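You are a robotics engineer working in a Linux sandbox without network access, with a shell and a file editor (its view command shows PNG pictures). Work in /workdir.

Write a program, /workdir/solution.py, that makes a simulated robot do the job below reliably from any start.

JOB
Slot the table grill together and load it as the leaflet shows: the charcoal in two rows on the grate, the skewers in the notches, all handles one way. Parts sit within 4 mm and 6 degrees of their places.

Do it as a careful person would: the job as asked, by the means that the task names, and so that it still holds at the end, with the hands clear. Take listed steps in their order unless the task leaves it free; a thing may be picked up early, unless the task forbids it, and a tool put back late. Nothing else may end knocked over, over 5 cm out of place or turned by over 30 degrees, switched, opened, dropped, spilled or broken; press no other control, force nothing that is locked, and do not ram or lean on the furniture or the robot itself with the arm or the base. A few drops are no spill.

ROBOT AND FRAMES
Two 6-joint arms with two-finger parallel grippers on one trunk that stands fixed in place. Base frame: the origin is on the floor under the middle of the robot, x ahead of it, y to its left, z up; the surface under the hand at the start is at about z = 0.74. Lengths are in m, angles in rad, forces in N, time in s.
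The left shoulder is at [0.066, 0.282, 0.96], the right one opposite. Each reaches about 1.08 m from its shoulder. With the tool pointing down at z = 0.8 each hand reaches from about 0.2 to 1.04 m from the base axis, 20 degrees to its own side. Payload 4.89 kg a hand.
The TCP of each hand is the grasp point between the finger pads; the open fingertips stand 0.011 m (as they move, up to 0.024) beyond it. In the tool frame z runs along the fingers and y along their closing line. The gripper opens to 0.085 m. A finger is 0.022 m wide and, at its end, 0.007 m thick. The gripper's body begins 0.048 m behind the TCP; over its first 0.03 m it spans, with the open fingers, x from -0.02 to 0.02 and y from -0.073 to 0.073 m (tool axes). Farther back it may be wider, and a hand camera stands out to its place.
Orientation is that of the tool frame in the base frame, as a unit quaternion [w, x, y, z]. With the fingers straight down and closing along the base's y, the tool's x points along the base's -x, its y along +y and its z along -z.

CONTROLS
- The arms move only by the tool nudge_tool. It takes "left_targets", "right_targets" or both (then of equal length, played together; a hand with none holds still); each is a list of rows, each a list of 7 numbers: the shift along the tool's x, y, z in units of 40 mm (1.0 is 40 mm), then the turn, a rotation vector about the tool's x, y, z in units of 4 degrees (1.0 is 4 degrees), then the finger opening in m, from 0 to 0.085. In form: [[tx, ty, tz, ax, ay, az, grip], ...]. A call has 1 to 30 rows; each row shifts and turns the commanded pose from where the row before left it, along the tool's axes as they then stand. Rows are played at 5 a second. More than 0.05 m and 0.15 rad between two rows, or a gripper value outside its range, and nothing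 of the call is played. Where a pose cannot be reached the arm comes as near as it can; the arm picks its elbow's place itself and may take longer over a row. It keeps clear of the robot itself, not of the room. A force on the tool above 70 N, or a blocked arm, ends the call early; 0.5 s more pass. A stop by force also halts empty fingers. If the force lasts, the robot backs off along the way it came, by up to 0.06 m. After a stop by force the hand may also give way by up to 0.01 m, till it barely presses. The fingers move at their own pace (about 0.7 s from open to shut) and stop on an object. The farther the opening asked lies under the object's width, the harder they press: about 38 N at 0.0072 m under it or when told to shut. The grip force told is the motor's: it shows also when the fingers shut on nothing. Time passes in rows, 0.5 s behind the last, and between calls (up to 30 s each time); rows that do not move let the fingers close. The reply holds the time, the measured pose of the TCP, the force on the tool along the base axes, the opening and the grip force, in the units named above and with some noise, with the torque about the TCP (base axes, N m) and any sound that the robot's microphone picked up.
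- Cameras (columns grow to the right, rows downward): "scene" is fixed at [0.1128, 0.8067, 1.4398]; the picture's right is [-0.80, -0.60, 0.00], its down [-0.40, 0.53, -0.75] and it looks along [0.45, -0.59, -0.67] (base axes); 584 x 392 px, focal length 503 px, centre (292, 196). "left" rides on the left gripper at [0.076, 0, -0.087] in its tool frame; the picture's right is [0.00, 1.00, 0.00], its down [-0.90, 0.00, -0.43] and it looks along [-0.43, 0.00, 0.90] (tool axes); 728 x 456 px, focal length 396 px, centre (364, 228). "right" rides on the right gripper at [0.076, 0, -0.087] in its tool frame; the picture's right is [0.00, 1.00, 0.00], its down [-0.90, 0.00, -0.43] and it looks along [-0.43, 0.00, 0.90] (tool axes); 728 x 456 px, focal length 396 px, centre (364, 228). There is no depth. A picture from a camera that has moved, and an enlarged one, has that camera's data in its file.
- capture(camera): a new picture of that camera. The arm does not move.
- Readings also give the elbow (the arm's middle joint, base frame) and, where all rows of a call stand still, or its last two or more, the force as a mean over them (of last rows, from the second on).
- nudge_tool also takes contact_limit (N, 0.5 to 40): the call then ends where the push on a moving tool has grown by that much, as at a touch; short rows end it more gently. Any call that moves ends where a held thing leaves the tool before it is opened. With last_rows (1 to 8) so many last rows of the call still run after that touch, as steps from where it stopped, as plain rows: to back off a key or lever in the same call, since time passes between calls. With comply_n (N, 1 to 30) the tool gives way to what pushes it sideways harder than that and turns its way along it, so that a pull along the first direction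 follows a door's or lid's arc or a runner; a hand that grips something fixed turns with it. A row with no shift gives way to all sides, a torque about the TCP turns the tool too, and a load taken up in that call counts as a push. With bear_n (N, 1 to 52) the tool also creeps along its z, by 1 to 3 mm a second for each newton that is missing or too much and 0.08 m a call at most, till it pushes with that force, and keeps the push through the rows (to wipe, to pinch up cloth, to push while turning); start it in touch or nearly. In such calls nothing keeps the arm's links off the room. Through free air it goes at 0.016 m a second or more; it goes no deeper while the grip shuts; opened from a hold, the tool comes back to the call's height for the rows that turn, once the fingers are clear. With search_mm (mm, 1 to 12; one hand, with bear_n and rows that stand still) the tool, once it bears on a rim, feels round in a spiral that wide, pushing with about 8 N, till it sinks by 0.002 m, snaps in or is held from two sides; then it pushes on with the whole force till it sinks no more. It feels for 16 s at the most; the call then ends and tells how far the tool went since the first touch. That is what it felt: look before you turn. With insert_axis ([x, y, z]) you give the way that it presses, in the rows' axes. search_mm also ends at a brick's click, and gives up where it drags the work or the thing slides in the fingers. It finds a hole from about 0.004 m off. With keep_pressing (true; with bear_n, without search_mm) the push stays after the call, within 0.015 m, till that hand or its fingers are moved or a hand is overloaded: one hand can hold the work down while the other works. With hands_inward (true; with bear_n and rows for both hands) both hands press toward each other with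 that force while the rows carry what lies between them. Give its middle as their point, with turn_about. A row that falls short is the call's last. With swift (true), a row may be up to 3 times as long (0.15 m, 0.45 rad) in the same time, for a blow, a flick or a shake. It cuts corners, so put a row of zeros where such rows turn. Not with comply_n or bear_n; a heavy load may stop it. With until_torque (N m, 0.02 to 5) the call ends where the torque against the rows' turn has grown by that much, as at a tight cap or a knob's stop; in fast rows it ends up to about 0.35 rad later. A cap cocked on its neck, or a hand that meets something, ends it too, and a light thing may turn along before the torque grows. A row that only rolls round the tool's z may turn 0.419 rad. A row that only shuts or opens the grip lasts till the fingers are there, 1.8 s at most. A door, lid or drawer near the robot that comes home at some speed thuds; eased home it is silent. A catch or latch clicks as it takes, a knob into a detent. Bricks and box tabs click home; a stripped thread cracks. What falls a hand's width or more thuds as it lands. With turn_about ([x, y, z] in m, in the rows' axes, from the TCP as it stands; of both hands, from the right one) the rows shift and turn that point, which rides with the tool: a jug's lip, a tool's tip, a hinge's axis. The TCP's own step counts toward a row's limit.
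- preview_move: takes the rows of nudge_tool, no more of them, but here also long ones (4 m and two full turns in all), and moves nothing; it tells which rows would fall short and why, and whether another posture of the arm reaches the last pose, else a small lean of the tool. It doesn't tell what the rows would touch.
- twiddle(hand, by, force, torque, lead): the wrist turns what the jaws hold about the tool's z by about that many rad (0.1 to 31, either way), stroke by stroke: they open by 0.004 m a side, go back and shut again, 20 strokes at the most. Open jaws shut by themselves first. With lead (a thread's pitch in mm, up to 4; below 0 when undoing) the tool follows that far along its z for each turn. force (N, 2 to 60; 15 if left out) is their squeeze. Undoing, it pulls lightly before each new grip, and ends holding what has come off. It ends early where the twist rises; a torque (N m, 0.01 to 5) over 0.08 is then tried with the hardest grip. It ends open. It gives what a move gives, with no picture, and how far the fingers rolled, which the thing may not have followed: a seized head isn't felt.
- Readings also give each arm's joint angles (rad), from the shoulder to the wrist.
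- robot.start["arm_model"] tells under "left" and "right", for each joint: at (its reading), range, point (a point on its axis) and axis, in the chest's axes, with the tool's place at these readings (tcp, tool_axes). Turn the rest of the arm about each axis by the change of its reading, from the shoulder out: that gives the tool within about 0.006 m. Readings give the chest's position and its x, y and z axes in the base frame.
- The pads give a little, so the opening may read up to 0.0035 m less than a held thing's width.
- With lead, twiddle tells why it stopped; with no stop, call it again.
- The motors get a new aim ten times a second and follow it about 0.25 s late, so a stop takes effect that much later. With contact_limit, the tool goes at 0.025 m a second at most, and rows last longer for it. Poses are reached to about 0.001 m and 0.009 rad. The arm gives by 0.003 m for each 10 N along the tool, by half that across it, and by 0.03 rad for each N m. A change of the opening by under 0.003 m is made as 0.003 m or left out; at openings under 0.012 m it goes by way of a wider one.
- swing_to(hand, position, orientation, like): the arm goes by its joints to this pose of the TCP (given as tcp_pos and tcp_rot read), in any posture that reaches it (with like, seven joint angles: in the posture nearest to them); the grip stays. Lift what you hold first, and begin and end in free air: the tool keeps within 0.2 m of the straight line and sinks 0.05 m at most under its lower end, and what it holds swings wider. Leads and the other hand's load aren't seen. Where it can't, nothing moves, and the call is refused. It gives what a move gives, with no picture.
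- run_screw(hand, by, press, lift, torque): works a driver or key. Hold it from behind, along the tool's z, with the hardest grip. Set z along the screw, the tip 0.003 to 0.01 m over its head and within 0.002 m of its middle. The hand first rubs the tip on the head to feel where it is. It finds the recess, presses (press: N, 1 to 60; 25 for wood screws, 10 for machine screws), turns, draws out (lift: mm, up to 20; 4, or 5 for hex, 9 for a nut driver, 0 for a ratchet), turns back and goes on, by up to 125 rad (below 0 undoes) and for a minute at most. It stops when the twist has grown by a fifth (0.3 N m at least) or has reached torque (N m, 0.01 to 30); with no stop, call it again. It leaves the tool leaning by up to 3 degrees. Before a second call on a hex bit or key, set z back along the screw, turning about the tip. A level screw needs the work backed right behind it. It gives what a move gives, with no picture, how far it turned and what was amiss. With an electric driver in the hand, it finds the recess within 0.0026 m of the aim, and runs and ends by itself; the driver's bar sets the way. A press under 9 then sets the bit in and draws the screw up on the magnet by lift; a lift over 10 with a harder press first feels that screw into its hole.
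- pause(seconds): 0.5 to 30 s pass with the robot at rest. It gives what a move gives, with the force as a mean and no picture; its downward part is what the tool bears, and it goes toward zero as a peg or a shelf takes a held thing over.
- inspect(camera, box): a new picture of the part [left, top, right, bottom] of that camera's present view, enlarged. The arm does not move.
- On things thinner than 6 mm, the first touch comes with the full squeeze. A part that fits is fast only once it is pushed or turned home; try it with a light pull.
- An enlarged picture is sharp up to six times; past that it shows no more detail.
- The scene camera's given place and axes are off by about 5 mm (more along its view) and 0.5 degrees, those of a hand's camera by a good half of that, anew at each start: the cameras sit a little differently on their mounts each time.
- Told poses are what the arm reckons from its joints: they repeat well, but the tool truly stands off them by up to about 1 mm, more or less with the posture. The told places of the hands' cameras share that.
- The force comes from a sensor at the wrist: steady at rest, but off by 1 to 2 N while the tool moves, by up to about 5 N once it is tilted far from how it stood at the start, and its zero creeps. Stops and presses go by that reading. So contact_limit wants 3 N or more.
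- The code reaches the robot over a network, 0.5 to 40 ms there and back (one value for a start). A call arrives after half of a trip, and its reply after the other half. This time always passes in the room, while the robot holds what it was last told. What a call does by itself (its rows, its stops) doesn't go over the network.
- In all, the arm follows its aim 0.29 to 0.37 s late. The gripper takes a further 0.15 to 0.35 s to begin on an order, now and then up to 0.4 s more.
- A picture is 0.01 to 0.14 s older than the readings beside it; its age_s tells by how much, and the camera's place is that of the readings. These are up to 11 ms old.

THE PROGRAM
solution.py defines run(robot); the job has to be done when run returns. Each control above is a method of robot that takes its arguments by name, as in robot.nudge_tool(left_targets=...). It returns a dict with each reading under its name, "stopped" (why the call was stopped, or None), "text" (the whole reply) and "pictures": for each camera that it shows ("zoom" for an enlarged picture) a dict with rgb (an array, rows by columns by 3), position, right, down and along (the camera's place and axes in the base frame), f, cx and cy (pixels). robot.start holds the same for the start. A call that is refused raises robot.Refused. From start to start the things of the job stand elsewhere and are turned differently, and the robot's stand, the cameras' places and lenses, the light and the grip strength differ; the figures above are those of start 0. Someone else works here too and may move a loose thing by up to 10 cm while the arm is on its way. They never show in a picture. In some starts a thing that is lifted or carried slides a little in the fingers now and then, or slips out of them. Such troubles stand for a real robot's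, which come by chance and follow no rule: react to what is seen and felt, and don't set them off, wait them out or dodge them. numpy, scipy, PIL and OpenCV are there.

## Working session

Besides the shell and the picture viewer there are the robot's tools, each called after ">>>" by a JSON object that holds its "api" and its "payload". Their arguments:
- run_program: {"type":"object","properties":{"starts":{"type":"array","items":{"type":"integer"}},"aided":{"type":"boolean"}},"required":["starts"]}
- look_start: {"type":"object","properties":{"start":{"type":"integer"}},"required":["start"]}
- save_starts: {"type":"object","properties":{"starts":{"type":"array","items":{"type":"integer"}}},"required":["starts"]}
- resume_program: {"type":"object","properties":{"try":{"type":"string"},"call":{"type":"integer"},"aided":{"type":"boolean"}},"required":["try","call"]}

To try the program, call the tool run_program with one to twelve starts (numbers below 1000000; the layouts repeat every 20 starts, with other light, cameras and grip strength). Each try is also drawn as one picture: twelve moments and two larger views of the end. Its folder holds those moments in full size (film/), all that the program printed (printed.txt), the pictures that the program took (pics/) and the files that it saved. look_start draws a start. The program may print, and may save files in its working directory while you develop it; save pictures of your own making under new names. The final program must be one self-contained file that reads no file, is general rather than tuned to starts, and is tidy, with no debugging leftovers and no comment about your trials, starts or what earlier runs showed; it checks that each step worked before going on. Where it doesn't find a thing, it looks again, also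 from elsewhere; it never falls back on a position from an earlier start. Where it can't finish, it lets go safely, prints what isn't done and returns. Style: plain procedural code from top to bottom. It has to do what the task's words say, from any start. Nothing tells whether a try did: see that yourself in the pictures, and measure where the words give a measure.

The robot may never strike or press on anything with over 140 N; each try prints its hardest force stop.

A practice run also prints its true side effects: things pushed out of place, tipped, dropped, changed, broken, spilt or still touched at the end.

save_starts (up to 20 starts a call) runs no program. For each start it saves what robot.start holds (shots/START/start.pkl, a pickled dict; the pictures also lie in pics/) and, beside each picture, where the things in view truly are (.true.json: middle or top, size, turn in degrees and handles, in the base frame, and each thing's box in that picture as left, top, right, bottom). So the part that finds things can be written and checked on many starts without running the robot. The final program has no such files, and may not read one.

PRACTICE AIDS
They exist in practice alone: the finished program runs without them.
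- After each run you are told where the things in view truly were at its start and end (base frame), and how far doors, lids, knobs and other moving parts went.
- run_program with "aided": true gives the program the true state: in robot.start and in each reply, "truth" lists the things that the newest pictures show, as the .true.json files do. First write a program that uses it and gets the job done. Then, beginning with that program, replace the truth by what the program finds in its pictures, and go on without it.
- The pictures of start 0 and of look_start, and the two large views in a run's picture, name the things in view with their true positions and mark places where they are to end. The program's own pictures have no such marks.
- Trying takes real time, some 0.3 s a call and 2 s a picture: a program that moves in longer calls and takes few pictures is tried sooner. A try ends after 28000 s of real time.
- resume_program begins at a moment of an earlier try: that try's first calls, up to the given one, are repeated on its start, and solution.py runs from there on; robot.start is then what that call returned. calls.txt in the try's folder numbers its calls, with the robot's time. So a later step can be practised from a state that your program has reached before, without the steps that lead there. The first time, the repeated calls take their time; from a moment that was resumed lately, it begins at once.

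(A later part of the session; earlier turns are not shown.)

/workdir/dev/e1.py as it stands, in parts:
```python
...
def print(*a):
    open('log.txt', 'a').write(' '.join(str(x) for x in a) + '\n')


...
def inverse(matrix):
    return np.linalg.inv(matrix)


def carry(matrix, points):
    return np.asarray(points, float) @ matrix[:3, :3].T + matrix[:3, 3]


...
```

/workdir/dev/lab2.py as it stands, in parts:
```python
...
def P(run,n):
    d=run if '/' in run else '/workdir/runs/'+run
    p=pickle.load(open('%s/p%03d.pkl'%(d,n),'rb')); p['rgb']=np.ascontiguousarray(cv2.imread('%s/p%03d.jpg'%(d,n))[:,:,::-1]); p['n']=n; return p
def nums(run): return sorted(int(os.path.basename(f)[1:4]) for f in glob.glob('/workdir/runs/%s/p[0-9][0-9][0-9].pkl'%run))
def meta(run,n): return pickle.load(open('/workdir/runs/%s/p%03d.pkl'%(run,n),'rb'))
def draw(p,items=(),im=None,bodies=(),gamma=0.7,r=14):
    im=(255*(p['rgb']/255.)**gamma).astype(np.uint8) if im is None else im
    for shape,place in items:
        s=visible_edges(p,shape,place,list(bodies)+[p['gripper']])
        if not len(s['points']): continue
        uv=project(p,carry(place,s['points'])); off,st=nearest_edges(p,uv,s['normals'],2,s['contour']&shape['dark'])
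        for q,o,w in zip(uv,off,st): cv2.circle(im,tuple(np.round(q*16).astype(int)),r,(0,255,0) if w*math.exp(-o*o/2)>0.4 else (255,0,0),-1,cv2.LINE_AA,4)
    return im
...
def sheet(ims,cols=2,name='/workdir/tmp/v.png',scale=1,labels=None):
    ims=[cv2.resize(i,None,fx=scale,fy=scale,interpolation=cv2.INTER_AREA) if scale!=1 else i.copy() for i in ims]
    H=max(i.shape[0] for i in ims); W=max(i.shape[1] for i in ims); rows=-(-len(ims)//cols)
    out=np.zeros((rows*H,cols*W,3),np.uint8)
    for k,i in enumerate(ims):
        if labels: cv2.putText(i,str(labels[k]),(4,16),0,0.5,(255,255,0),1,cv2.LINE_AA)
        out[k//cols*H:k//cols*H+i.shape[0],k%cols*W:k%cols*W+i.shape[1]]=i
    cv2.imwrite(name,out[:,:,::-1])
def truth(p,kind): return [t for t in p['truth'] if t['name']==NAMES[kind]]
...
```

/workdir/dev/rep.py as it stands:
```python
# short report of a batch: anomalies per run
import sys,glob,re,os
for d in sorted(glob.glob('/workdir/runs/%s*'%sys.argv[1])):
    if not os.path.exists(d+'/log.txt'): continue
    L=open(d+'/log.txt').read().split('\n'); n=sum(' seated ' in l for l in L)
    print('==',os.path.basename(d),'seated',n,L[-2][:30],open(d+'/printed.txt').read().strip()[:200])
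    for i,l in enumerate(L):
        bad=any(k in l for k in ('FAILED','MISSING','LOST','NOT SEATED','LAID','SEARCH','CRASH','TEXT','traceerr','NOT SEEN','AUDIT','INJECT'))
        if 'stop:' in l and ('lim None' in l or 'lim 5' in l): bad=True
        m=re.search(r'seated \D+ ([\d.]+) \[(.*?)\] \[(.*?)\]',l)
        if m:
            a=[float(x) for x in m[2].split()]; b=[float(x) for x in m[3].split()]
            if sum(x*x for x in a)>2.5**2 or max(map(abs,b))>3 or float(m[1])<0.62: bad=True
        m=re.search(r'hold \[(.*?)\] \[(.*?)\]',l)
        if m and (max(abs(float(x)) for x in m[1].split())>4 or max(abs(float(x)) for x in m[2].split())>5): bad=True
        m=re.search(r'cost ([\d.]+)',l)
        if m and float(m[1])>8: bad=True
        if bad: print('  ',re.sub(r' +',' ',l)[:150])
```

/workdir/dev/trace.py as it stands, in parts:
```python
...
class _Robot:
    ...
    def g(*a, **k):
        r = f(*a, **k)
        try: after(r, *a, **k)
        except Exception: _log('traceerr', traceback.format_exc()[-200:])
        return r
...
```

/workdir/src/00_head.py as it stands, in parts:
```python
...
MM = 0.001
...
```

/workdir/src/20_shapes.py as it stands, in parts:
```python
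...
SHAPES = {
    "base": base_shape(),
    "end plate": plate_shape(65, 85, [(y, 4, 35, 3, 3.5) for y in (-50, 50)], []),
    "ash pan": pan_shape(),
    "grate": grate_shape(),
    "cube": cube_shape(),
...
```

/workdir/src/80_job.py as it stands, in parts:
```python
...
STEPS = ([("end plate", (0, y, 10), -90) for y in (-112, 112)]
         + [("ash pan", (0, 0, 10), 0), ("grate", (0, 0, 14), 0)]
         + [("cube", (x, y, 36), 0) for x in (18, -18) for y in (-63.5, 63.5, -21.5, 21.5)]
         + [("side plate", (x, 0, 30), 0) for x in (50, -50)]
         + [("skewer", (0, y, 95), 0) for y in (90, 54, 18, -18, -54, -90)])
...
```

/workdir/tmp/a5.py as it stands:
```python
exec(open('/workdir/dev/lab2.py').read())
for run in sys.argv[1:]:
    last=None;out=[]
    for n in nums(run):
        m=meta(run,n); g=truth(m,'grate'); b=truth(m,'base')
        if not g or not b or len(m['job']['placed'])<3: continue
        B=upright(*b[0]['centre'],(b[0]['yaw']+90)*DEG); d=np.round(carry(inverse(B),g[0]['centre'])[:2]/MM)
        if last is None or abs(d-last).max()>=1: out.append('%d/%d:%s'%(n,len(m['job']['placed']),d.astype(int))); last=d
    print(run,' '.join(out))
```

>>> {"api": "run_program", "payload": {"starts": [145,146,149,151,152,156,154,155,157,158], "aided": true}}

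```text
start 145: the program ran to its end; ended at 766 s after 463 calls; force stops 0; side effects: none; picture: runs/016_start145/film.png
truly, at the start (base frame, m): grill base middle [0.765, 0.086, 0.753], turned -88.0 degrees; green end plate middle [0.798, 0.385, 0.794], turned -90.0 degrees; notched side plate middle [0.866, 0.385, 0.789], turned -90.0 degrees; green end plate middle [0.764, 0.385, 0.794], turned -90.0 degrees; notched side plate middle [0.832, 0.385, 0.789], turned -90.0 degrees; ash pan middle [0.697, 0.385, 0.758], turned -90.0 degrees; fire grate middle [0.594, 0.385, 0.771], turned -90.0 degrees; charcoal cube middle [0.569, -0.012, 0.756], turned 37.0 degrees; charcoal cube middle [0.576, 0.108, 0.756], turned -89.0 degrees; charcoal cube middle [0.575, 0.052, 0.756], turned -93.0 degrees; charcoal cube middle [0.525, 0.111, 0.752], turned -46.0 degrees; charcoal cube middle [0.527, 0.216, 0.752], turned 93.0 degrees; charcoal cube middle [0.626, 0.108, 0.756], turned -94.0 degrees; charcoal cube middle [0.625, 0.052, 0.756], turned -87.0 degrees; charcoal cube middle [0.625, -0.004, 0.756], turned -91.0 degrees; beef skewer middle [0.725, -0.115, 0.76], turned -93.0 degrees
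truly, at the end (base frame, m): grill base middle [0.765, 0.086, 0.753], turned -88.0 degrees; green end plate middle [0.768, -0.026, 0.792], turned -178.0 degrees; notched side plate middle [0.715, 0.084, 0.807], turned 92.0 degrees; green end plate middle [0.761, 0.198, 0.792], turned -178.0 degrees; notched side plate middle [0.815, 0.088, 0.807], turned 92.0 degrees; ash pan middle [0.764, 0.083, 0.76], turned 92.0 degrees; fire grate middle [0.765, 0.085, 0.777], turned 92.0 degrees; charcoal cube middle [0.745, 0.148, 0.788], turned 1.0 degrees; charcoal cube middle [0.783, 0.065, 0.788], turned -88.0 degrees; charcoal cube middle [0.781, 0.151, 0.788], turned -88.0 degrees; charcoal cube middle [0.746, 0.106, 0.788], turned -88.0 degrees; charcoal cube middle [0.75, 0.023, 0.788], turned 91.0 degrees; charcoal cube middle [0.78, 0.108, 0.788], turned -88.0 degrees; charcoal cube middle [0.783, 0.023, 0.788], turned -88.0 degrees; charcoal cube middle [0.747, 0.063, 0.788], turned -88.0 degrees; beef skewer middle [0.735, 0.174, 0.835], turned -88.0 degrees

start 146: the program ran to its end; ended at 777 s after 459 calls; force stops 0; side effects: none; picture: runs/016_start146/film.png
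truly, at the start (base frame, m): grill base middle [0.609, -0.02, 0.753], turned -90.0 degrees; green end plate middle [0.648, 0.285, 0.794], turned -90.0 degrees; notched side plate middle [0.716, 0.285, 0.789], turned -90.0 degrees; green end plate middle [0.614, 0.285, 0.794], turned -90.0 degrees; notched side plate middle [0.682, 0.285, 0.789], turned -90.0 degrees; ash pan middle [0.547, 0.285, 0.758], turned -90.0 degrees; fire grate middle [0.444, 0.285, 0.771], turned -90.0 degrees; charcoal cube middle [0.453, 0.089, 0.756], turned -79.0 degrees; charcoal cube middle [0.424, 0.02, 0.756], turned -92.0 degrees; charcoal cube middle [0.42, -0.036, 0.756], turned -96.0 degrees; charcoal cube middle [0.368, -0.225, 0.752], turned -111.0 degrees; charcoal cube middle [0.746, 0.028, 0.752], turned -2.0 degrees; charcoal cube middle [0.474, 0.016, 0.756], turned -97.0 degrees; charcoal cube middle [0.47, -0.04, 0.756], turned -90.0 degrees; charcoal cube middle [0.384, -0.153, 0.752], turned -84.0 degrees; beef skewer middle [0.565, -0.215, 0.76], turned -90.0 degrees
truly, at the end (base frame, m): grill base middle [0.609, -0.02, 0.753], turned -90.0 degrees; green end plate middle [0.609, -0.132, 0.792], turned 0.0 degrees; notched side plate middle [0.659, -0.02, 0.807], turned 90.0 degrees; green end plate middle [0.609, 0.092, 0.792], turned 0.0 degrees; notched side plate middle [0.559, -0.02, 0.807], turned -90.0 degrees; ash pan middle [0.609, -0.019, 0.76], turned 90.0 degrees; fire grate middle [0.61, -0.018, 0.777], turned -90.0 degrees; charcoal cube middle [0.591, -0.041, 0.788], turned -90.0 degrees; charcoal cube middle [0.628, -0.081, 0.788], turned -90.0 degrees; charcoal cube middle [0.627, 0.045, 0.788], turned -90.0 degrees; charcoal cube middle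 [0.591, 0.0, 0.788], turned -90.0 degrees; charcoal cube middle [0.591, -0.083, 0.788], turned 0.0 degrees; charcoal cube middle [0.591, 0.043, 0.788], turned -90.0 degrees; charcoal cube middle [0.627, -0.042, 0.788], turned -90.0 degrees; charcoal cube middle [0.627, 0.001, 0.788], turned -90.0 degrees; beef skewer middle [0.585, 0.071, 0.835], turned -90.0 degrees

start 149: the program ran to its end; ended at 781 s after 454 calls; force stops 0; side effects: none; picture: runs/016_start149/film.png
truly, at the start (base frame, m): grill base middle [0.61, -0.017, 0.753], turned -92.0 degrees; green end plate middle [0.648, 0.285, 0.794], turned -90.0 degrees; notched side plate middle [0.716, 0.285, 0.789], turned -90.0 degrees; green end plate middle [0.614, 0.285, 0.794], turned -90.0 degrees; notched side plate middle [0.682, 0.285, 0.789], turned -90.0 degrees; ash pan middle [0.547, 0.285, 0.758], turned -90.0 degrees; fire grate middle [0.444, 0.285, 0.771], turned -90.0 degrees; charcoal cube middle [0.376, -0.129, 0.752], turned -161.0 degrees; charcoal cube middle [0.424, 0.008, 0.756], turned -88.0 degrees; charcoal cube middle [0.424, -0.048, 0.756], turned -92.0 degrees; charcoal cube middle [0.373, -0.035, 0.752], turned -70.0 degrees; charcoal cube middle [0.736, 0.001, 0.752], turned 38.0 degrees; charcoal cube middle [0.474, 0.008, 0.756], turned -93.0 degrees; charcoal cube middle [0.474, -0.048, 0.756], turned -86.0 degrees; charcoal cube middle [0.388, -0.182, 0.752], turned 180.0 degrees; beef skewer middle [0.562, -0.219, 0.76], turned -89.0 degrees
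truly, at the end (base frame, m): grill base middle [0.61, -0.017, 0.753], turned -92.0 degrees; green end plate middle [0.613, 0.094, 0.792], turned -2.0 degrees; notched side plate middle [0.56, -0.016, 0.807], turned 88.0 degrees; green end plate middle [0.607, -0.129, 0.792], turned -2.0 degrees; notched side plate middle [0.66, -0.019, 0.807], turned 88.0 degrees; ash pan middle [0.61, -0.018, 0.76], turned 88.0 degrees; fire grate middle [0.611, -0.021, 0.777], turned 88.0 degrees; charcoal cube middle [0.594, 0.047, 0.788], turned 179.0 degrees; charcoal cube middle [0.629, 0.046, 0.788], turned -89.0 degrees; charcoal cube middle [0.627, -0.04, 0.788], turned -92.0 degrees; charcoal cube middle [0.592, -0.039, 0.788], turned -93.0 degrees; charcoal cube middle [0.593, 0.004, 0.788], turned -3.0 degrees; charcoal cube middle [0.626, -0.084, 0.788], turned -92.0 degrees; charcoal cube middle [0.628, 0.003, 0.788], turned -91.0 degrees; charcoal cube middle [0.591, -0.08, 0.788], turned 178.0 degrees; beef skewer middle [0.587, 0.073, 0.835], turned -92.0 degrees

start 151: the program ran to its end; ended at 773 s after 458 calls; force stops 0; side effects: none; picture: runs/016_start151/film.png
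truly, at the start (base frame, m): grill base middle [0.762, -0.033, 0.753], turned -89.0 degrees; green end plate middle [0.798, 0.285, 0.794], turned -90.0 degrees; notched side plate middle [0.866, 0.285, 0.789], turned -90.0 degrees; green end plate middle [0.764, 0.285, 0.794], turned -90.0 degrees; notched side plate middle [0.832, 0.285, 0.789], turned -90.0 degrees; ash pan middle [0.697, 0.285, 0.758], turned -90.0 degrees; fire grate middle [0.594, 0.285, 0.771], turned -90.0 degrees; charcoal cube middle [0.573, 0.118, 0.752], turned -177.0 degrees; charcoal cube middle [0.576, -0.001, 0.756], turned -85.0 degrees; charcoal cube middle [0.58, -0.057, 0.756], turned -89.0 degrees; charcoal cube middle [0.54, -0.187, 0.752], turned 140.0 degrees; charcoal cube middle [0.526, 0.129, 0.752], turned 177.0 degrees; charcoal cube middle [0.626, 0.002, 0.756], turned -90.0 degrees; charcoal cube middle [0.63, -0.054, 0.756], turned -83.0 degrees; charcoal cube middle [0.605, -0.099, 0.756], turned -15.0 degrees; beef skewer middle [0.716, -0.215, 0.76], turned -90.0 degrees
truly, at the end (base frame, m): grill base middle [0.762, -0.033, 0.753], turned -89.0 degrees; green end plate middle [0.76, 0.079, 0.792], turned 1.0 degrees; notched side plate middle [0.711, -0.033, 0.807], turned -89.0 degrees; green end plate middle [0.763, -0.145, 0.792], turned 1.0 degrees; notched side plate middle [0.811, -0.032, 0.807], turned -89.0 degrees; ash pan middle [0.761, -0.034, 0.76], turned 90.0 degrees; fire grate middle [0.761, -0.03, 0.777], turned -90.0 degrees; charcoal cube middle [0.744, -0.054, 0.788], turned -179.0 degrees; charcoal cube middle [0.778, 0.034, 0.788], turned -89.0 degrees; charcoal cube middle [0.779, -0.051, 0.788], turned -90.0 degrees; charcoal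 cube middle [0.744, -0.012, 0.788], turned -180.0 degrees; charcoal cube middle [0.779, -0.008, 0.788], turned -180.0 degrees; charcoal cube middle [0.779, -0.095, 0.788], turned -91.0 degrees; charcoal cube middle [0.743, -0.095, 0.788], turned -90.0 degrees; charcoal cube middle [0.743, 0.032, 0.788], turned 1.0 degrees; beef skewer middle [0.735, 0.057, 0.835], turned -89.0 degrees

start 152: the program ran to its end; ended at 770 s after 460 calls; force stops 0; side effects: none; picture: runs/016_start152/film.png
truly, at the start (base frame, m): grill base middle [0.608, -0.031, 0.753], turned -91.0 degrees; green end plate middle [0.644, 0.277, 0.794], turned -93.0 degrees; notched side plate middle [0.711, 0.274, 0.789], turned -93.0 degrees; green end plate middle [0.61, 0.279, 0.794], turned -93.0 degrees; notched side plate middle [0.678, 0.276, 0.789], turned -93.0 degrees; ash pan middle [0.543, 0.283, 0.758], turned -93.0 degrees; fire grate middle [0.44, 0.288, 0.771], turned -93.0 degrees; charcoal cube middle [0.723, 0.066, 0.752], turned -134.0 degrees; charcoal cube middle [0.432, 0.019, 0.756], turned -86.0 degrees; charcoal cube middle [0.433, -0.037, 0.756], turned -90.0 degrees; charcoal cube middle [0.488, -0.089, 0.756], turned 115.0 degrees; charcoal cube middle [0.418, -0.147, 0.752], turned -98.0 degrees; charcoal cube middle [0.482, 0.02, 0.756], turned -91.0 degrees; charcoal cube middle [0.483, -0.036, 0.756], turned -84.0 degrees; charcoal cube middle [0.718, -0.065, 0.752], turned 154.0 degrees; beef skewer middle [0.566, -0.215, 0.76], turned -90.0 degrees
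truly, at the end (base frame, m): grill base middle [0.608, -0.031, 0.753], turned -91.0 degrees; green end plate middle [0.609, 0.081, 0.792], turned 179.0 degrees; notched side plate middle [0.558, -0.031, 0.807], turned -91.0 degrees; green end plate middle [0.607, -0.143, 0.792], turned 179.0 degrees; notched side plate middle [0.658, -0.032, 0.807], turned -91.0 degrees; ash pan middle [0.608, -0.031, 0.76], turned -91.0 degrees; fire grate middle [0.609, -0.031, 0.777], turned -90.0 degrees; charcoal cube middle [0.591, -0.009, 0.788], turned -91.0 degrees; charcoal cube middle [0.627, 0.033, 0.788], turned -91.0 degrees; charcoal cube middle [0.626, -0.01, 0.788], turned -91.0 degrees; charcoal cube middle [0.589, -0.052, 0.788], turned 90.0 degrees; charcoal cube middle [0.592, 0.033, 0.788], turned -90.0 degrees; charcoal cube middle [0.625, -0.095, 0.788], turned -90.0 degrees; charcoal cube middle [0.625, -0.053, 0.788], turned -91.0 degrees; charcoal cube middle [0.59, -0.094, 0.788], turned 179.0 degrees; beef skewer middle [0.582, -0.085, 0.835], turned -91.0 degrees

start 156: the program ran to its end; ended at 731 s after 450 calls; force stops 0; side effects: none; picture: runs/016_start156/film.png
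truly, at the start (base frame, m): grill base middle [0.606, -0.029, 0.753], turned -91.0 degrees; green end plate middle [0.648, 0.285, 0.794], turned -90.0 degrees; notched side plate middle [0.716, 0.285, 0.789], turned -90.0 degrees; green end plate middle [0.614, 0.285, 0.794], turned -90.0 degrees; notched side plate middle [0.682, 0.285, 0.789], turned -90.0 degrees; ash pan middle [0.547, 0.285, 0.758], turned -90.0 degrees; fire grate middle [0.444, 0.285, 0.771], turned -90.0 degrees; charcoal cube middle [0.424, 0.064, 0.756], turned -95.0 degrees; charcoal cube middle [0.424, 0.008, 0.756], turned -88.0 degrees; charcoal cube middle [0.424, -0.048, 0.756], turned -92.0 degrees; charcoal cube middle [0.377, -0.061, 0.752], turned -17.0 degrees; charcoal cube middle [0.783, 0.203, 0.752], turned -12.0 degrees; charcoal cube middle [0.474, 0.008, 0.756], turned -93.0 degrees; charcoal cube middle [0.474, -0.048, 0.756], turned -86.0 degrees; charcoal cube middle [0.73, -0.015, 0.752], turned -119.0 degrees; beef skewer middle [0.545, -0.217, 0.76], turned -90.0 degrees
truly, at the end (base frame, m): grill base middle [0.606, -0.029, 0.753], turned -91.0 degrees; green end plate middle [0.605, -0.141, 0.792], turned 179.0 degrees; notched side plate middle [0.657, -0.03, 0.807], turned -91.0 degrees; green end plate middle [0.608, 0.083, 0.792], turned 179.0 degrees; notched side plate middle [0.557, -0.028, 0.807], turned -91.0 degrees; ash pan middle [0.606, -0.03, 0.76], turned 89.0 degrees; fire grate middle [0.607, -0.028, 0.777], turned -90.0 degrees; charcoal cube middle [0.59, 0.036, 0.788], turned -90.0 degrees; charcoal cube middle [0.623, -0.009, 0.788], turned -91.0 degrees; charcoal cube middle [0.624, 0.035, 0.788], turned -91.0 degrees; charcoal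 cube middle [0.623, -0.053, 0.788], turned -1.0 degrees; charcoal cube middle [0.588, -0.05, 0.788], turned -1.0 degrees; charcoal cube middle [0.588, -0.093, 0.788], turned -91.0 degrees; charcoal cube middle [0.624, -0.095, 0.788], turned -92.0 degrees; charcoal cube middle [0.589, -0.006, 0.788], turned -91.0 degrees; beef skewer middle [0.582, 0.062, 0.835], turned -91.0 degrees

start 154: the program ran to its end; ended at 872 s after 510 calls; force stops 0; side effects: none; picture: runs/016_start154/film.png
truly, at the start (base frame, m): grill base middle [0.602, -0.027, 0.753], turned -87.0 degrees; green end plate middle [0.648, 0.285, 0.794], turned -90.0 degrees; notched side plate middle [0.716, 0.285, 0.789], turned -90.0 degrees; green end plate middle [0.614, 0.285, 0.794], turned -90.0 degrees; notched side plate middle [0.682, 0.285, 0.789], turned -90.0 degrees; ash pan middle [0.547, 0.285, 0.758], turned -90.0 degrees; fire grate middle [0.444, 0.285, 0.771], turned -90.0 degrees; charcoal cube middle [0.424, 0.064, 0.756], turned -95.0 degrees; charcoal cube middle [0.424, 0.008, 0.756], turned -88.0 degrees; charcoal cube middle [0.424, -0.048, 0.756], turned -92.0 degrees; charcoal cube middle [0.447, -0.096, 0.756], turned 35.0 degrees; charcoal cube middle [0.377, 0.088, 0.752], turned -179.0 degrees; charcoal cube middle [0.474, 0.008, 0.756], turned -93.0 degrees; charcoal cube middle [0.474, -0.048, 0.756], turned -86.0 degrees; charcoal cube middle [0.421, 0.114, 0.752], turned -176.0 degrees; beef skewer middle [0.565, -0.215, 0.76], turned -90.0 degrees
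truly, at the end (base frame, m): grill base middle [0.602, -0.027, 0.753], turned -87.0 degrees; green end plate middle [0.609, -0.139, 0.792], turned 3.0 degrees; notched side plate middle [0.653, -0.024, 0.807], turned -87.0 degrees; green end plate middle [0.596, 0.085, 0.792], turned 3.0 degrees; notched side plate middle [0.552, -0.03, 0.807], turned -87.0 degrees; ash pan middle [0.601, -0.026, 0.76], turned 93.0 degrees; fire grate middle [0.602, -0.025, 0.777], turned -86.0 degrees; charcoal cube middle [0.585, -0.048, 0.788], turned -87.0 degrees; charcoal cube middle [0.618, -0.004, 0.788], turned -87.0 degrees; charcoal cube middle [0.621, -0.047, 0.788], turned -86.0 degrees; charcoal cube middle [0.58, 0.035, 0.788], turned 4.0 degrees; charcoal cube middle [0.624, -0.089, 0.788], turned -177.0 degrees; charcoal cube middle [0.588, -0.091, 0.788], turned -86.0 degrees; charcoal cube middle [0.616, 0.039, 0.788], turned -87.0 degrees; charcoal cube middle [0.583, -0.005, 0.788], turned -176.0 degrees; beef skewer middle [0.57, 0.062, 0.835], turned -87.0 degrees
Stopped: the skewer does not get into its place. Not done: skewer

start 155: the program ran to its end; ended at 796 s after 478 calls; force stops 0; side effects: none; picture: runs/016_start155/film.png
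truly, at the start (base frame, m): grill base middle [0.619, 0.022, 0.753], turned -93.0 degrees; green end plate middle [0.648, 0.335, 0.794], turned -90.0 degrees; notched side plate middle [0.716, 0.335, 0.789], turned -90.0 degrees; green end plate middle [0.614, 0.335, 0.794], turned -90.0 degrees; notched side plate middle [0.682, 0.335, 0.789], turned -90.0 degrees; ash pan middle [0.547, 0.335, 0.758], turned -90.0 degrees; fire grate middle [0.418, 0.248, 0.767], turned 81.0 degrees; charcoal cube middle [0.369, -0.064, 0.752], turned 90.0 degrees; charcoal cube middle [0.424, 0.058, 0.756], turned -88.0 degrees; charcoal cube middle [0.424, 0.002, 0.756], turned -92.0 degrees; charcoal cube middle [0.424, -0.054, 0.756], turned -85.0 degrees; charcoal cube middle [0.448, 0.111, 0.756], turned 94.0 degrees; charcoal cube middle [0.474, 0.058, 0.756], turned -93.0 degrees; charcoal cube middle [0.474, 0.002, 0.756], turned -86.0 degrees; charcoal cube middle [0.47, -0.043, 0.756], turned 83.0 degrees; beef skewer middle [0.565, -0.165, 0.76], turned -90.0 degrees
truly, at the end (base frame, m): grill base middle [0.619, 0.022, 0.753], turned -93.0 degrees; green end plate middle [0.625, 0.133, 0.792], turned 177.0 degrees; notched side plate middle [0.569, 0.024, 0.807], turned -93.0 degrees; green end plate middle [0.613, -0.09, 0.792], turned 177.0 degrees; notched side plate middle [0.669, 0.018, 0.807], turned -93.0 degrees; ash pan middle [0.619, 0.021, 0.76], turned -93.0 degrees; fire grate middle [0.619, 0.022, 0.777], turned 87.0 degrees; charcoal cube middle [0.634, -0.042, 0.788], turned 87.0 degrees; charcoal cube middle [0.638, 0.044, 0.788], turned -93.0 degrees; charcoal cube middle [0.636, -0.001, 0.788], turned -93.0 degrees; charcoal cube middle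 [0.641, 0.085, 0.788], turned -93.0 degrees; charcoal cube middle [0.598, -0.04, 0.788], turned 87.0 degrees; charcoal cube middle [0.604, 0.086, 0.788], turned -93.0 degrees; charcoal cube middle [0.601, 0.001, 0.788], turned -93.0 degrees; charcoal cube middle [0.603, 0.044, 0.788], turned 87.0 degrees; beef skewer middle [0.595, 0.041, 0.835], turned -93.0 degrees

start 157: the program ran to its end; ended at 797 s after 466 calls; force stops 0; side effects: none; picture: runs/016_start157/film.png
truly, at the start (base frame, m): grill base middle [0.719, 0.038, 0.753], turned -88.0 degrees; green end plate middle [0.748, 0.335, 0.794], turned -90.0 degrees; notched side plate middle [0.816, 0.335, 0.789], turned -90.0 degrees; green end plate middle [0.714, 0.335, 0.794], turned -90.0 degrees; notched side plate middle [0.782, 0.335, 0.789], turned -90.0 degrees; ash pan middle [0.647, 0.335, 0.758], turned -90.0 degrees; fire grate middle [0.544, 0.335, 0.771], turned -90.0 degrees; charcoal cube middle [0.47, 0.03, 0.752], turned -177.0 degrees; charcoal cube middle [0.524, 0.058, 0.756], turned -88.0 degrees; charcoal cube middle [0.524, 0.002, 0.756], turned -92.0 degrees; charcoal cube middle [0.524, -0.054, 0.756], turned -85.0 degrees; charcoal cube middle [0.475, -0.024, 0.752], turned 30.0 degrees; charcoal cube middle [0.574, 0.058, 0.756], turned -93.0 degrees; charcoal cube middle [0.574, 0.002, 0.756], turned -86.0 degrees; charcoal cube middle [0.479, -0.232, 0.752], turned -15.0 degrees; beef skewer middle [0.683, -0.153, 0.76], turned -91.0 degrees
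truly, at the end (base frame, m): grill base middle [0.719, 0.038, 0.753], turned -88.0 degrees; green end plate middle [0.715, 0.15, 0.792], turned 2.0 degrees; notched side plate middle [0.77, 0.04, 0.807], turned -87.0 degrees; green end plate middle [0.725, -0.074, 0.792], turned 2.0 degrees; notched side plate middle [0.669, 0.036, 0.807], turned -87.0 degrees; ash pan middle [0.719, 0.038, 0.76], turned 92.0 degrees; fire grate middle [0.719, 0.038, 0.777], turned -88.0 degrees; charcoal cube middle [0.737, 0.018, 0.788], turned -177.0 degrees; charcoal cube middle [0.739, -0.025, 0.788], turned -87.0 degrees; charcoal cube middle [0.734, 0.105, 0.788], turned -87.0 degrees; charcoal cube middle [0.704, -0.026, 0.788], turned -86.0 degrees; charcoal cube middle [0.703, 0.016, 0.788], turned 3.0 degrees; charcoal cube middle [0.698, 0.102, 0.788], turned -87.0 degrees; charcoal cube middle [0.736, 0.062, 0.788], turned -87.0 degrees; charcoal cube middle [0.7, 0.059, 0.788], turned 3.0 degrees; beef skewer middle [0.697, -0.017, 0.835], turned -88.0 degrees

start 158: the program ran to its end; ended at 781 s after 463 calls; force stops 0; side effects: none; picture: runs/016_start158/film.png
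truly, at the start (base frame, m): grill base middle [0.649, 0.039, 0.753], turned -90.0 degrees; green end plate middle [0.698, 0.335, 0.794], turned -90.0 degrees; notched side plate middle [0.766, 0.335, 0.789], turned -90.0 degrees; green end plate middle [0.664, 0.335, 0.794], turned -90.0 degrees; notched side plate middle [0.732, 0.335, 0.789], turned -90.0 degrees; ash pan middle [0.597, 0.335, 0.758], turned -90.0 degrees; fire grate middle [0.458, 0.398, 0.767], turned 81.0 degrees; charcoal cube middle [0.482, -0.05, 0.756], turned -149.0 degrees; charcoal cube middle [0.474, 0.058, 0.756], turned -88.0 degrees; charcoal cube middle [0.474, 0.002, 0.756], turned -92.0 degrees; charcoal cube middle [0.431, -0.162, 0.752], turned 54.0 degrees; charcoal cube middle [0.524, 0.114, 0.756], turned -89.0 degrees; charcoal cube middle [0.524, 0.058, 0.756], turned -93.0 degrees; charcoal cube middle [0.524, 0.002, 0.756], turned -86.0 degrees; charcoal cube middle [0.442, -0.222, 0.752], turned -14.0 degrees; beef skewer middle [0.638, -0.165, 0.76], turned -93.0 degrees
truly, at the end (base frame, m): grill base middle [0.649, 0.039, 0.753], turned -90.0 degrees; green end plate middle [0.647, -0.074, 0.792], turned 0.0 degrees; notched side plate middle [0.698, 0.038, 0.807], turned 90.0 degrees; green end plate middle [0.649, 0.15, 0.792], turned 0.0 degrees; notched side plate middle [0.598, 0.038, 0.807], turned 90.0 degrees; ash pan middle [0.65, 0.039, 0.76], turned 90.0 degrees; fire grate middle [0.649, 0.039, 0.777], turned 90.0 degrees; charcoal cube middle [0.631, 0.101, 0.788], turned 179.0 degrees; charcoal cube middle [0.666, -0.029, 0.788], turned -90.0 degrees; charcoal cube middle [0.666, 0.015, 0.788], turned -90.0 degrees; charcoal cube middle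 [0.631, 0.06, 0.788], turned 89.0 degrees; charcoal cube middle [0.631, -0.027, 0.788], turned -90.0 degrees; charcoal cube middle [0.667, 0.1, 0.788], turned -90.0 degrees; charcoal cube middle [0.666, 0.058, 0.788], turned -90.0 degrees; charcoal cube middle [0.631, 0.018, 0.788], turned -1.0 degrees; beef skewer middle [0.623, 0.129, 0.835], turned -90.0 degrees
```

```bash
cd /workdir && python dev/rep.py 016 && python tmp/a5.py $(cd runs; ls -d 016*)
```

```text
== 016_start145 seated 20  766 p138 END cpu 53 mem 207 
    200 p039 hold [-0.1 0.8 4.3] [-0. 0.3 0.2] err [ 2.4 0.1 -2.4] ty-0.3 tt1
    221 p043 pick FAILED left cost 24.7 [596 385 777.3 y89.5 t0.7] open 85 w 85.3 
    241 p045 pick ok left cost 23.5 [596 385 777.1 y89.6 t1.0] open 85 w 72.0 err [ 1.2 -0.4 0.8] ty-0.6 tt0
    262 p048 seated grate 0.60 [ 0.4 -0.6 -0.5] [-0.3 0.4 -0.1] err [ 1.2 -0.9 -0.5] ty-0.4 tt0
    479 p086 base NOT SEEN err [ 0.9 -1.2 0. ] ty-0.2 tt0
    513 p091 hold [-1.2 0.5 4.7] [-0.2 -0.1 0.4] err [ 1.4 -0.5 -0.2] ty0.1 tt0
    531 p094 look left side plate MISSING [656 407 751.5 y0.4 t4.0]
    537 p097 SEARCH side plate 0 [('[867 385 751.7 y-0.3 t0.2]', 0.77)]
== 016_start146 seated 20  777 p135 END cpu 54 mem 208 
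    253 p046 seated grate 0.61 [ 0.3 0. -0.5] [ 0.2 -0.1 0. ] err [ 0.2 -0. -0.5] ty-0.1 tt0
    734 p128 pick FAILED right cost 2.1 [613 -630 761.7 y117.3 t3.2] open 28 w 28.3 
    740 p129 look right skewer MISSING [568 -543 752.2 y117.3 t3.2]
== 016_start149 seated 20  781 p132 END cpu 54 mem 211 
== 016_start151 seated 20  773 p135 END cpu 51 mem 209 
    542 p094 SEARCH side plate 0 [('[866 286 751.5 y0.1 t0.2]', 0.81)]
== 016_start152 seated 20  770 p135 END cpu 57 mem 205 
    321 p058 LOST cube [433 -37 744.0 y-0.1 t0.1] from [433 -37 743.6 y-0.1 t0.3] w 0.0
    324 p058 pick FAILED left cost 0.0 [433 -37 783.0 y-0.1 t0.0] open 40 w 40.0 
    326 p059 look left cube MISSING [433 -37 742.0 y-0.1 t0.0]
== 016_start154 seated 19  872 p146 END cpu 60 mem 205 Stopped: the skewer does not get into its place. Not done: skewer
    257 p046 seated grate 0.57 [-0.4 -0. -0.3] [ 0.3 -0.2 0.2] err [-0.3 0.9 -0.3] ty0.6 tt0
    548 p094 base NOT SEEN err [-0.7 0.7 0. ] ty0.4 tt0
    731 p128 pick FAILED right cost 3.5 [673 -618 778.3 y-25.0 t4.9] open 28 w 28.5 
    743 p130 LOST skewer [587 -577 750.3 y154.7 t0.6] from [587 -577 751.3 y154.7 t0.8] w 7.1
    746 p130 pick FAILED right cost 3.5 [674 -621 769.8 y-25.2 t0.2] open 28 w 28.5 
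    754 p132 stop: row 10 (right hand): the force on the tool change [ 675.5 -620. 767.9] [-1.1 1.6 2.8] lim 5
    760 p132 LOST skewer [587 -579 750.6 y155.2 t0.1] from [587 -579 753.3 y155.2 t0.3] w 8.4
    763 p132 pick FAILED right cost 3.5 [677 -616 767.1 y-22.8 t1.5] open 28 w 28.5 
    770 p134 stop: row 11 (right hand): the force on the tool change [ 675.5 -618. 767.6] [-0.8 0.5 2.8] lim 5
    780 p134 LOST skewer [587 -577 749.8 y155.0 t0.4] from [587 -577 752.6 y155.0 t0.7] w 7.1
    783 p134 pick FAILED right cost 3.5 [675 -620 767.7 y-24.6 t1.5] open 28 w 28.5 
    791 p136 stop: row 11 (right hand): the force on the tool change [ 675.7 -619.2 767.7] [-0.8 0.7 2.3] lim 5
    796 p136 pick FAILED right cost 3.5 [676 -617 768.2 y-23.3 t1.0] open 28 w 27.9 
    803 p138 stop: row 10 (right hand): the force on the tool change [ 676.7 -619.1 767.8] [-0.9 1.1 2.2] lim 5
    807 p138 pick FAILED right cost 3.5 [676 -617 767.6 y-23.4 t1.2] open 28 w 27.9 
    815 p140 stop: row 10 (right hand): the force on the tool change [ 675.1 -619.5 767.8] [-1.7 1.2 2.7] lim 5
    819 p140 pick FAILED right cost 3.5 [676 -618 768.0 y-24.0 t0.8] open 28 w 28.5 
    832 p142 LOST skewer [585 -579 754.4 y155.9 t0.7] from [586 -579 754.5 y155.9 t0.6] w 6.8
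    835 p142 pick FAILED right cost 3.5 [677 -616 763.7 y-22.7 t3.4] open 28 w 27.9 
    843 p144 stop: row 10 (right hand): the force on the tool change [ 677.1 -617.4 768.2] [-0.9 1.1 2.4] lim 5
    847 p144 pick FAILED right cost 3.5 [677 -617 763.6 y-22.8 t4.5] open 28 w 27.9 
    855 p146 stop: row 11 (right hand): the force on the tool change [ 669.8 -614.7 768.3] [-1.4 1.7 2.9] lim 5
    865 p146 LOST skewer [586 -578 756.9 y156.2 t4.5] from [587 -578 760.8 y156.2 t4.4] w 7.7
    868 p146 pick FAILED right cost 5.0 [670 -612 763.6 y-22.0 t4.8] open 28 w 27.6 
== 016_start155 seated 20  796 p143 END cpu 60 mem 204 
    431 p078 pick FAILED left cost 1.6 [475 2 783.1 y-86.1 t0.0] open 40 w 40.5 
    435 p079 look left cube MISSING [475 2 742.6 y93.9 t0.0]
    671 p120 hold [-3.4 0.6 6.7] [-0.1 -5.2 0.7] err ?
    675 p121 hold [-2.2 0.1 4.6] [-0. -4.4 -0.2] err ?
    692 p125 pick FAILED right cost 0.1 [492 -338 765.3 y-1.2 t4.2] open 28 w 27.9 
    697 p127 pick FAILED right cost 0.1 [492 -338 764.8 y-1.3 t4.3] open 28 w 27.9 
    736 p135 stop: row 10 (right hand): the force on the tool change [ 405.8 -304.4 775.5] [ 0.1 -0.4 0.8] lim 5
    741 p135 pick FAILED right cost 1.6 [405 -305 768.7 y88.2 t1.7] open 28 w 27.6 
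    751 p137 stop: row 9 (right hand): the force on the tool changed [ 406.2 -296.5 775.8] [-0.4 -0.3 0.7] lim 5
    755 p137 pick FAILED right cost 3.1 [407 -298 765.4 y88.9 t0.2] open 28 w 27.6 
    767 p139 stop: row 10 (right hand): the force on the tool change [ 405.6 -310.8 770.6] [-0.8 -0.8 0.9] lim 5
    776 p140 hold [ 0.1 -0. 4.6] [-0. -0.2 0. ] err ?
    781 p141 hold [ 0.1 -0. 4.6] [ 0. -0.2 0. ] err ?
== 016_start156 seated 20  731 p132 END cpu 56 mem 204 
    251 p046 seated grate 0.57 [ 0.1 -1. -0.3] [0. 0.1 0.3] err [-0.6 0.2 -0.3] ty0.4 tt0
== 016_start157 seated 20  797 p139 END cpu 53 mem 209 
    330 p059 hold [-0.4 0. 6.1] [ 0. -0. 0.] err [ 1.1 0.7 -1.2] ty-0.3 tt1
    460 p084 SEARCH cube 0 [('[482 -230 741.1 y-13.6 t0.0]', 0.92)]
    738 p131 pick FAILED right cost 2.6 [722 -487 762.3 y146.4 t3.6] open 28 w 27.5 
    752 p133 pick FAILED right cost 2.6 [722 -487 761.3 y146.4 t3.7] open 28 w 28.3 
== 016_start158 seated 20  781 p134 END cpu 56 mem 208 
    164 p034 hold [-5.6 -1.1 0.8] [ 0.1 7.2 -0.3] err [ 2.3 -1.2 0.4] ty-0.1 tt0
    253 p046 seated grate 0.58 [-0.1 2.7 -0.2] [ 0.4 0.1 -0.1] err [-0.1 0.3 -0.2] ty0.7 tt0
    265 p048 LOST cube [524 114 745.7 y0.7 t0.3] from [524 114 746.2 y0.7 t0.3] w 0.0
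    268 p048 pick FAILED left cost 2.9 [524 114 782.9 y1.0 t0.0] open 40 w 39.9 
016_start145 42/3:[-160  305] 46/3:[ 2 -1] 47/3:[ 0 -1]
016_start146 42/3:[-165  305] 44/3:[ 0 -1] 45/3:[0 0] 50/4:[ 0 -2] 55/5:[1 2]
016_start149 42/3:[-176  296] 44/3:[ 0 -1] 45/3:[ 1 -1] 50/4:[ 1 -4]
016_start151 42/3:[-162  321] 44/3:[0 0] 45/3:[-1 -1] 75/9:[-1  3]
016_start152 42/3:[-174  316] 44/3:[0 0] 50/4:[ 1 -2] 55/5:[1 0]
016_start154 42/3:[-141  320] 44/3:[0 0] 50/4:[ 0 -2] 55/5:[0 2]
016_start155 42/3:[-213  215] 44/3:[ 1 -1] 45/3:[ 0 -1] 75/9:[0 0]
016_start156 42/3:[-167  311] 44/3:[1 0] 45/3:[ 1 -1] 55/5:[1 3] 70/8:[1 1]
016_start157 42/3:[-165  303] 44/3:[-1 -1] 45/3:[0 0]
016_start158 42/3:[-191  359] 44/3:[0 0] 45/3:[0 2] 72/8:[0 0]
```

```bash
cd /workdir && cat > tmp/a7.py <<'EOF'
exec(open('/workdir/dev/lab2.py').read())
# finger tip height and Y at outer cube release vs grate shift
import re
for run in sorted(os.path.basename(d) for d in glob.glob('/workdir/runs/%s*'%sys.argv[1])):
    N=nums(run); out=[]
    for n in N[:-1]:
        m=meta(run,n); k=len(m['job']['placed'])
        if k in (4,5,8,9) and m['job']['held'] and 'put' in m['by']:
            m2=meta(run,n+1)
            if m2['job']['held']: continue
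            B=m['job']['base']; g0,g1=truth(m,'grate'),truth(m2,'grate')
            if not g0 or not g1: continue
            y0,y1=(carry(inverse(B),g[0]['centre'])[1]/MM for g in (g0,g1))
            tool=m['gripper'][1]; c=min(truth(m,'cube'),key=lambda t:np.linalg.norm(np.array(t['centre'])-tool[:3,3]))
            depth=(c['centre'][2]+0.0125-(tool[2,3]-0.024))/MM
            out.append('d%.1f %+.0f>%+.0f'%(depth,y0*np.sign(STEPS[k][1][1]),y1*np.sign(STEPS[k][1][1])))
    print(run,' | '.join(out))
EOF
python tmp/a7.py 016; sed -n '/p047/,/p051/p' runs/016_start149/log.txt | cut -c1-140
cat > tmp/a1.py <<'EOF'
exec(open('/workdir/dev/lab2.py').read())
ims=[]
for run,n in (('016_start154',127),('016_start154',128),('016_start154',129),('016_start154',130)):
    p=P(run,n); L=[l for l in meta(run,n+(n%2))['job']['leads'] if l['kind']=='skewer']
    ims.append(draw(p,[(SHAPES['skewer'],l['pose']) for l in L]))
sheet(ims)
EOF
python tmp/a1.py
```

```text
016_start145 d10.4 -0>-0 | d9.9 -0>-0 | d9.0 +0>+0 | d6.3 +0>+0
016_start146 d7.9 -0>+2 | d8.6 -2>+2 | d6.3 -2>-2 | d9.1 +2>+2
016_start149 d9.3 +1>+4 | d8.8 -3>-3 | d5.8 +4>+4 | d9.3 -3>-3
016_start151 d7.1 +1>+1 | d8.2 -1>-1 | d6.7 +1>+1 | d9.3 -1>+3
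016_start152 d7.9 +0>+2 | d8.9 -2>+0 | d7.2 +0>+0 | d7.3 -0>-0
016_start154 d9.1 +1>+3 | d9.1 -2>+2 | d8.2 -1>-1 | d10.2 +1>+1
016_start155 d4.4 +1>+1 | d7.7 -1>-1 | d8.3 +1>+1 | d8.6 -0>+1
016_start156 d8.6 +1>+1 | d9.0 -1>+3 | d10.2 -3>-1 | d10.1 +1>+1
016_start157 d8.6 +1>+1 | d7.8 -1>-1 | d9.3 +1>+1 | d8.9 -2>-2
016_start158 d8.5 -2>-2 | d5.9 +3>+3 | d9.3 -3>-1 | d9.0 +0>+0
 265 p047   look left cube 0.95 [475 8 742.5 y-2.4 t0.0] err [ 1.1 -0.4 -1. ] ty0.6 tt0
 278 p048   pick ok left cost 2.9 [475 8 783.0 y-2.4 t0.0] open 40 w 24.8 err [ 0.8 -0.2 -0.5] ty0.1 tt0
 281 p049     hold [ 0.7  0.  -0.1] [ 0.  -0.1  0. ] err [ 1.   0.3 -0.7] ty0.1 tt0
 285 p049     release at [18 -64 35.0 y0.0 t0.2] [-0.4 -0.1  1.1]
 292 p051 seated cube 0.92 [-0.1 -2.1 -0. ] [0.  0.  0.1] err [0.5 0.1 0.5] ty0.3 tt0
```

View /workdir/tmp/v.png

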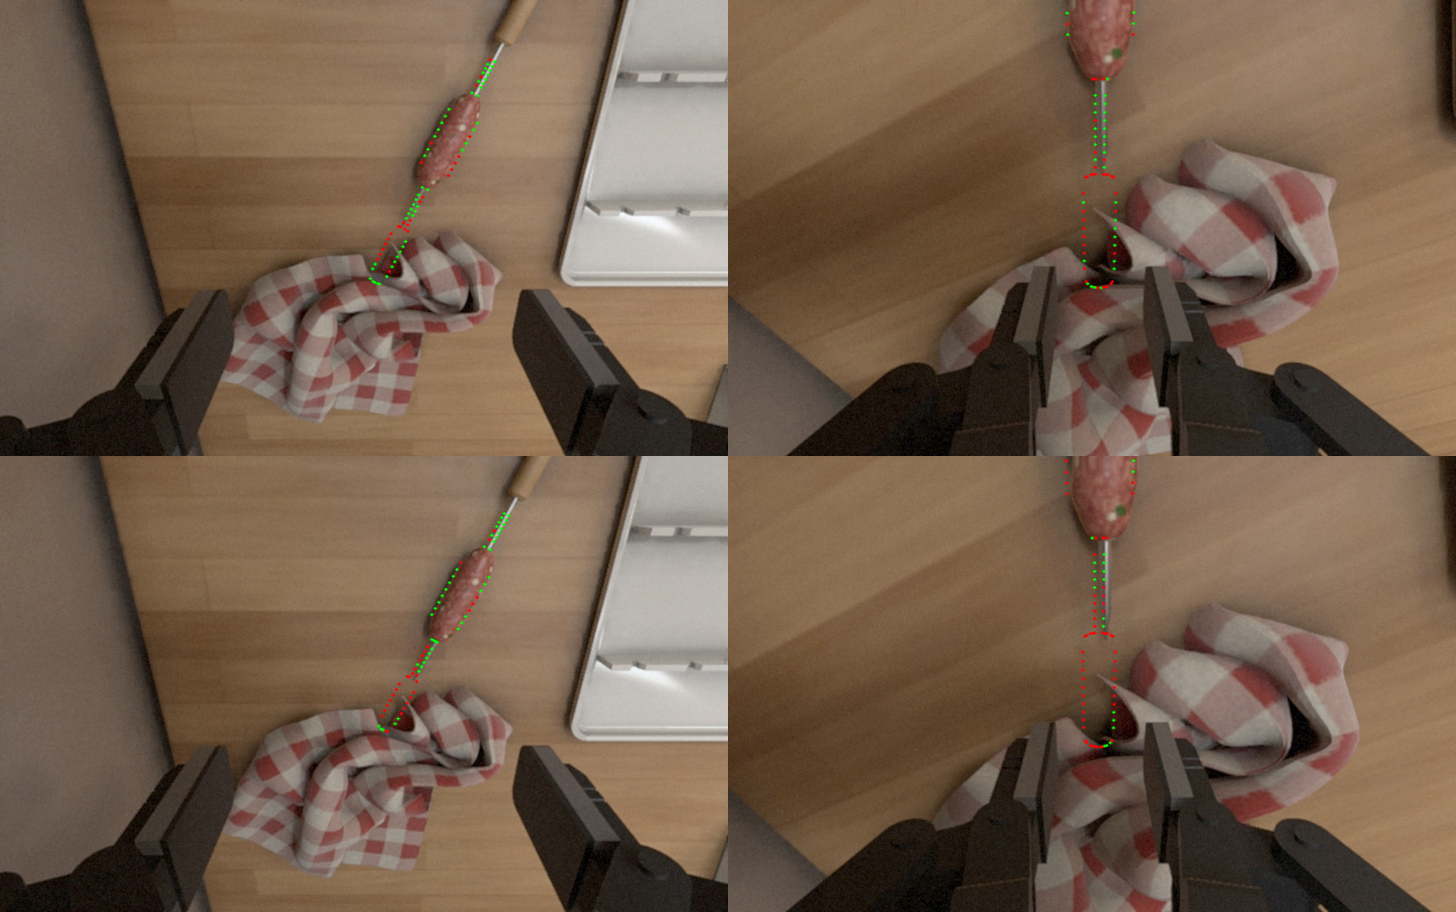

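```bash
cd /workdir && cat > tmp/a1.py <<'EOF'
exec(open('/workdir/dev/lab2.py').read())
ims=[];lab=[]
for run,n in (('016_start155',124),('016_start155',125),('016_start155',134),('016_start155',135),('016_start155',137),('016_start155',139),('016_start157',130),('016_start157',131),('016_start146',128)):
    p=P(run,n); m=meta(run,n); L=[l for l in (m if 'pick' in m['by'] else meta(run,n+1))['job']['leads'] if l['kind']=='skewer']
    ims.append(draw(p,[(SHAPES['skewer'],l['pose']) for l in L],r=22)); lab.append('%s %d'%(run[-3:],n))
sheet(ims,3,scale=0.72,labels=lab)
EOF
python tmp/a1.py; sed -n '/p123/,$p' runs/016_start155/log.txt | grep -v release | cut -c1-120
```

```text
 685 p123 seated skewer 0.77 [-1.2 -0.2 -0.9] [ 0.   0.4 -0.4] err ?
 689 p124   look right skewer 0.88 [590 -340 757.5 y-1.2 t4.2] err ?
 692 p125   pick FAILED right cost 0.1 [492 -338 765.3 y-1.2 t4.2] open 28 w 27.9 
 695 p126   look right skewer 0.87 [590 -340 757.2 y-1.3 t4.3] err ?
 697 p127   pick FAILED right cost 0.1 [492 -338 764.8 y-1.3 t4.3] open 28 w 27.9 
 700 p128   look right skewer 0.87 [590 -340 757.2 y-1.2 t4.5] err ?
 712 p129   pick ok right cost 0.1 [492 -338 764.5 y-1.2 t4.5] open 28 w 13.2 err ?
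 712 p130     hold [ 0.4 -0.   0.8] [ 0.  -0.2 -0. ] err ?
 716 p131     hold [0.4 0.  0.8] [ 0.  -0.2  0. ] err ?
 727 p133 seated skewer 0.78 [ 0.2 -0.5 -0.7] [ 0.   0.2 -0.2] err ?
 730 p134   look right skewer 0.82 [408 -207 750.9 y88.2 t1.7] err ?
 736 p135       stop: row 10 (right hand): the force on the tool change [ 405.8 -304.4  775.5] [ 0.1 -0.4  0.8] lim 5
 741 p135   pick FAILED right cost 1.6 [405 -305 768.7 y88.2 t1.7] open 28 w 27.6 
 745 p136   look right skewer 0.76 [409 -208 750.0 y88.9 t0.2] err ?
 751 p137       stop: row 9 (right hand): the force on the tool changed [ 406.2 -296.5  775.8] [-0.4 -0.3  0.7] lim 5
 755 p137   pick FAILED right cost 3.1 [407 -298 765.4 y88.9 t0.2] open 28 w 27.6 
 760 p138   look right skewer 0.81 [408 -208 749.8 y88.7 t0.1] err ?
 767 p139       stop: row 10 (right hand): the force on the tool change [ 405.6 -310.8  770.6] [-0.8 -0.8  0.9] lim 5
 776 p139   pick ok right cost 4.0 [406 -310 765.7 y88.7 t11.9] open 28 w 13.2 err ?
 776 p140     hold [ 0.1 -0.   4.6] [-0.  -0.2  0. ] err ?
 781 p141     hold [ 0.1 -0.   4.6] [ 0.  -0.2  0. ] err ?
 792 p143 seated skewer 0.73 [ 1.   0.3 -0.8] [ 0.  -0.3  0.1] err ?
 796 p143 END cpu 60 mem 204
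```

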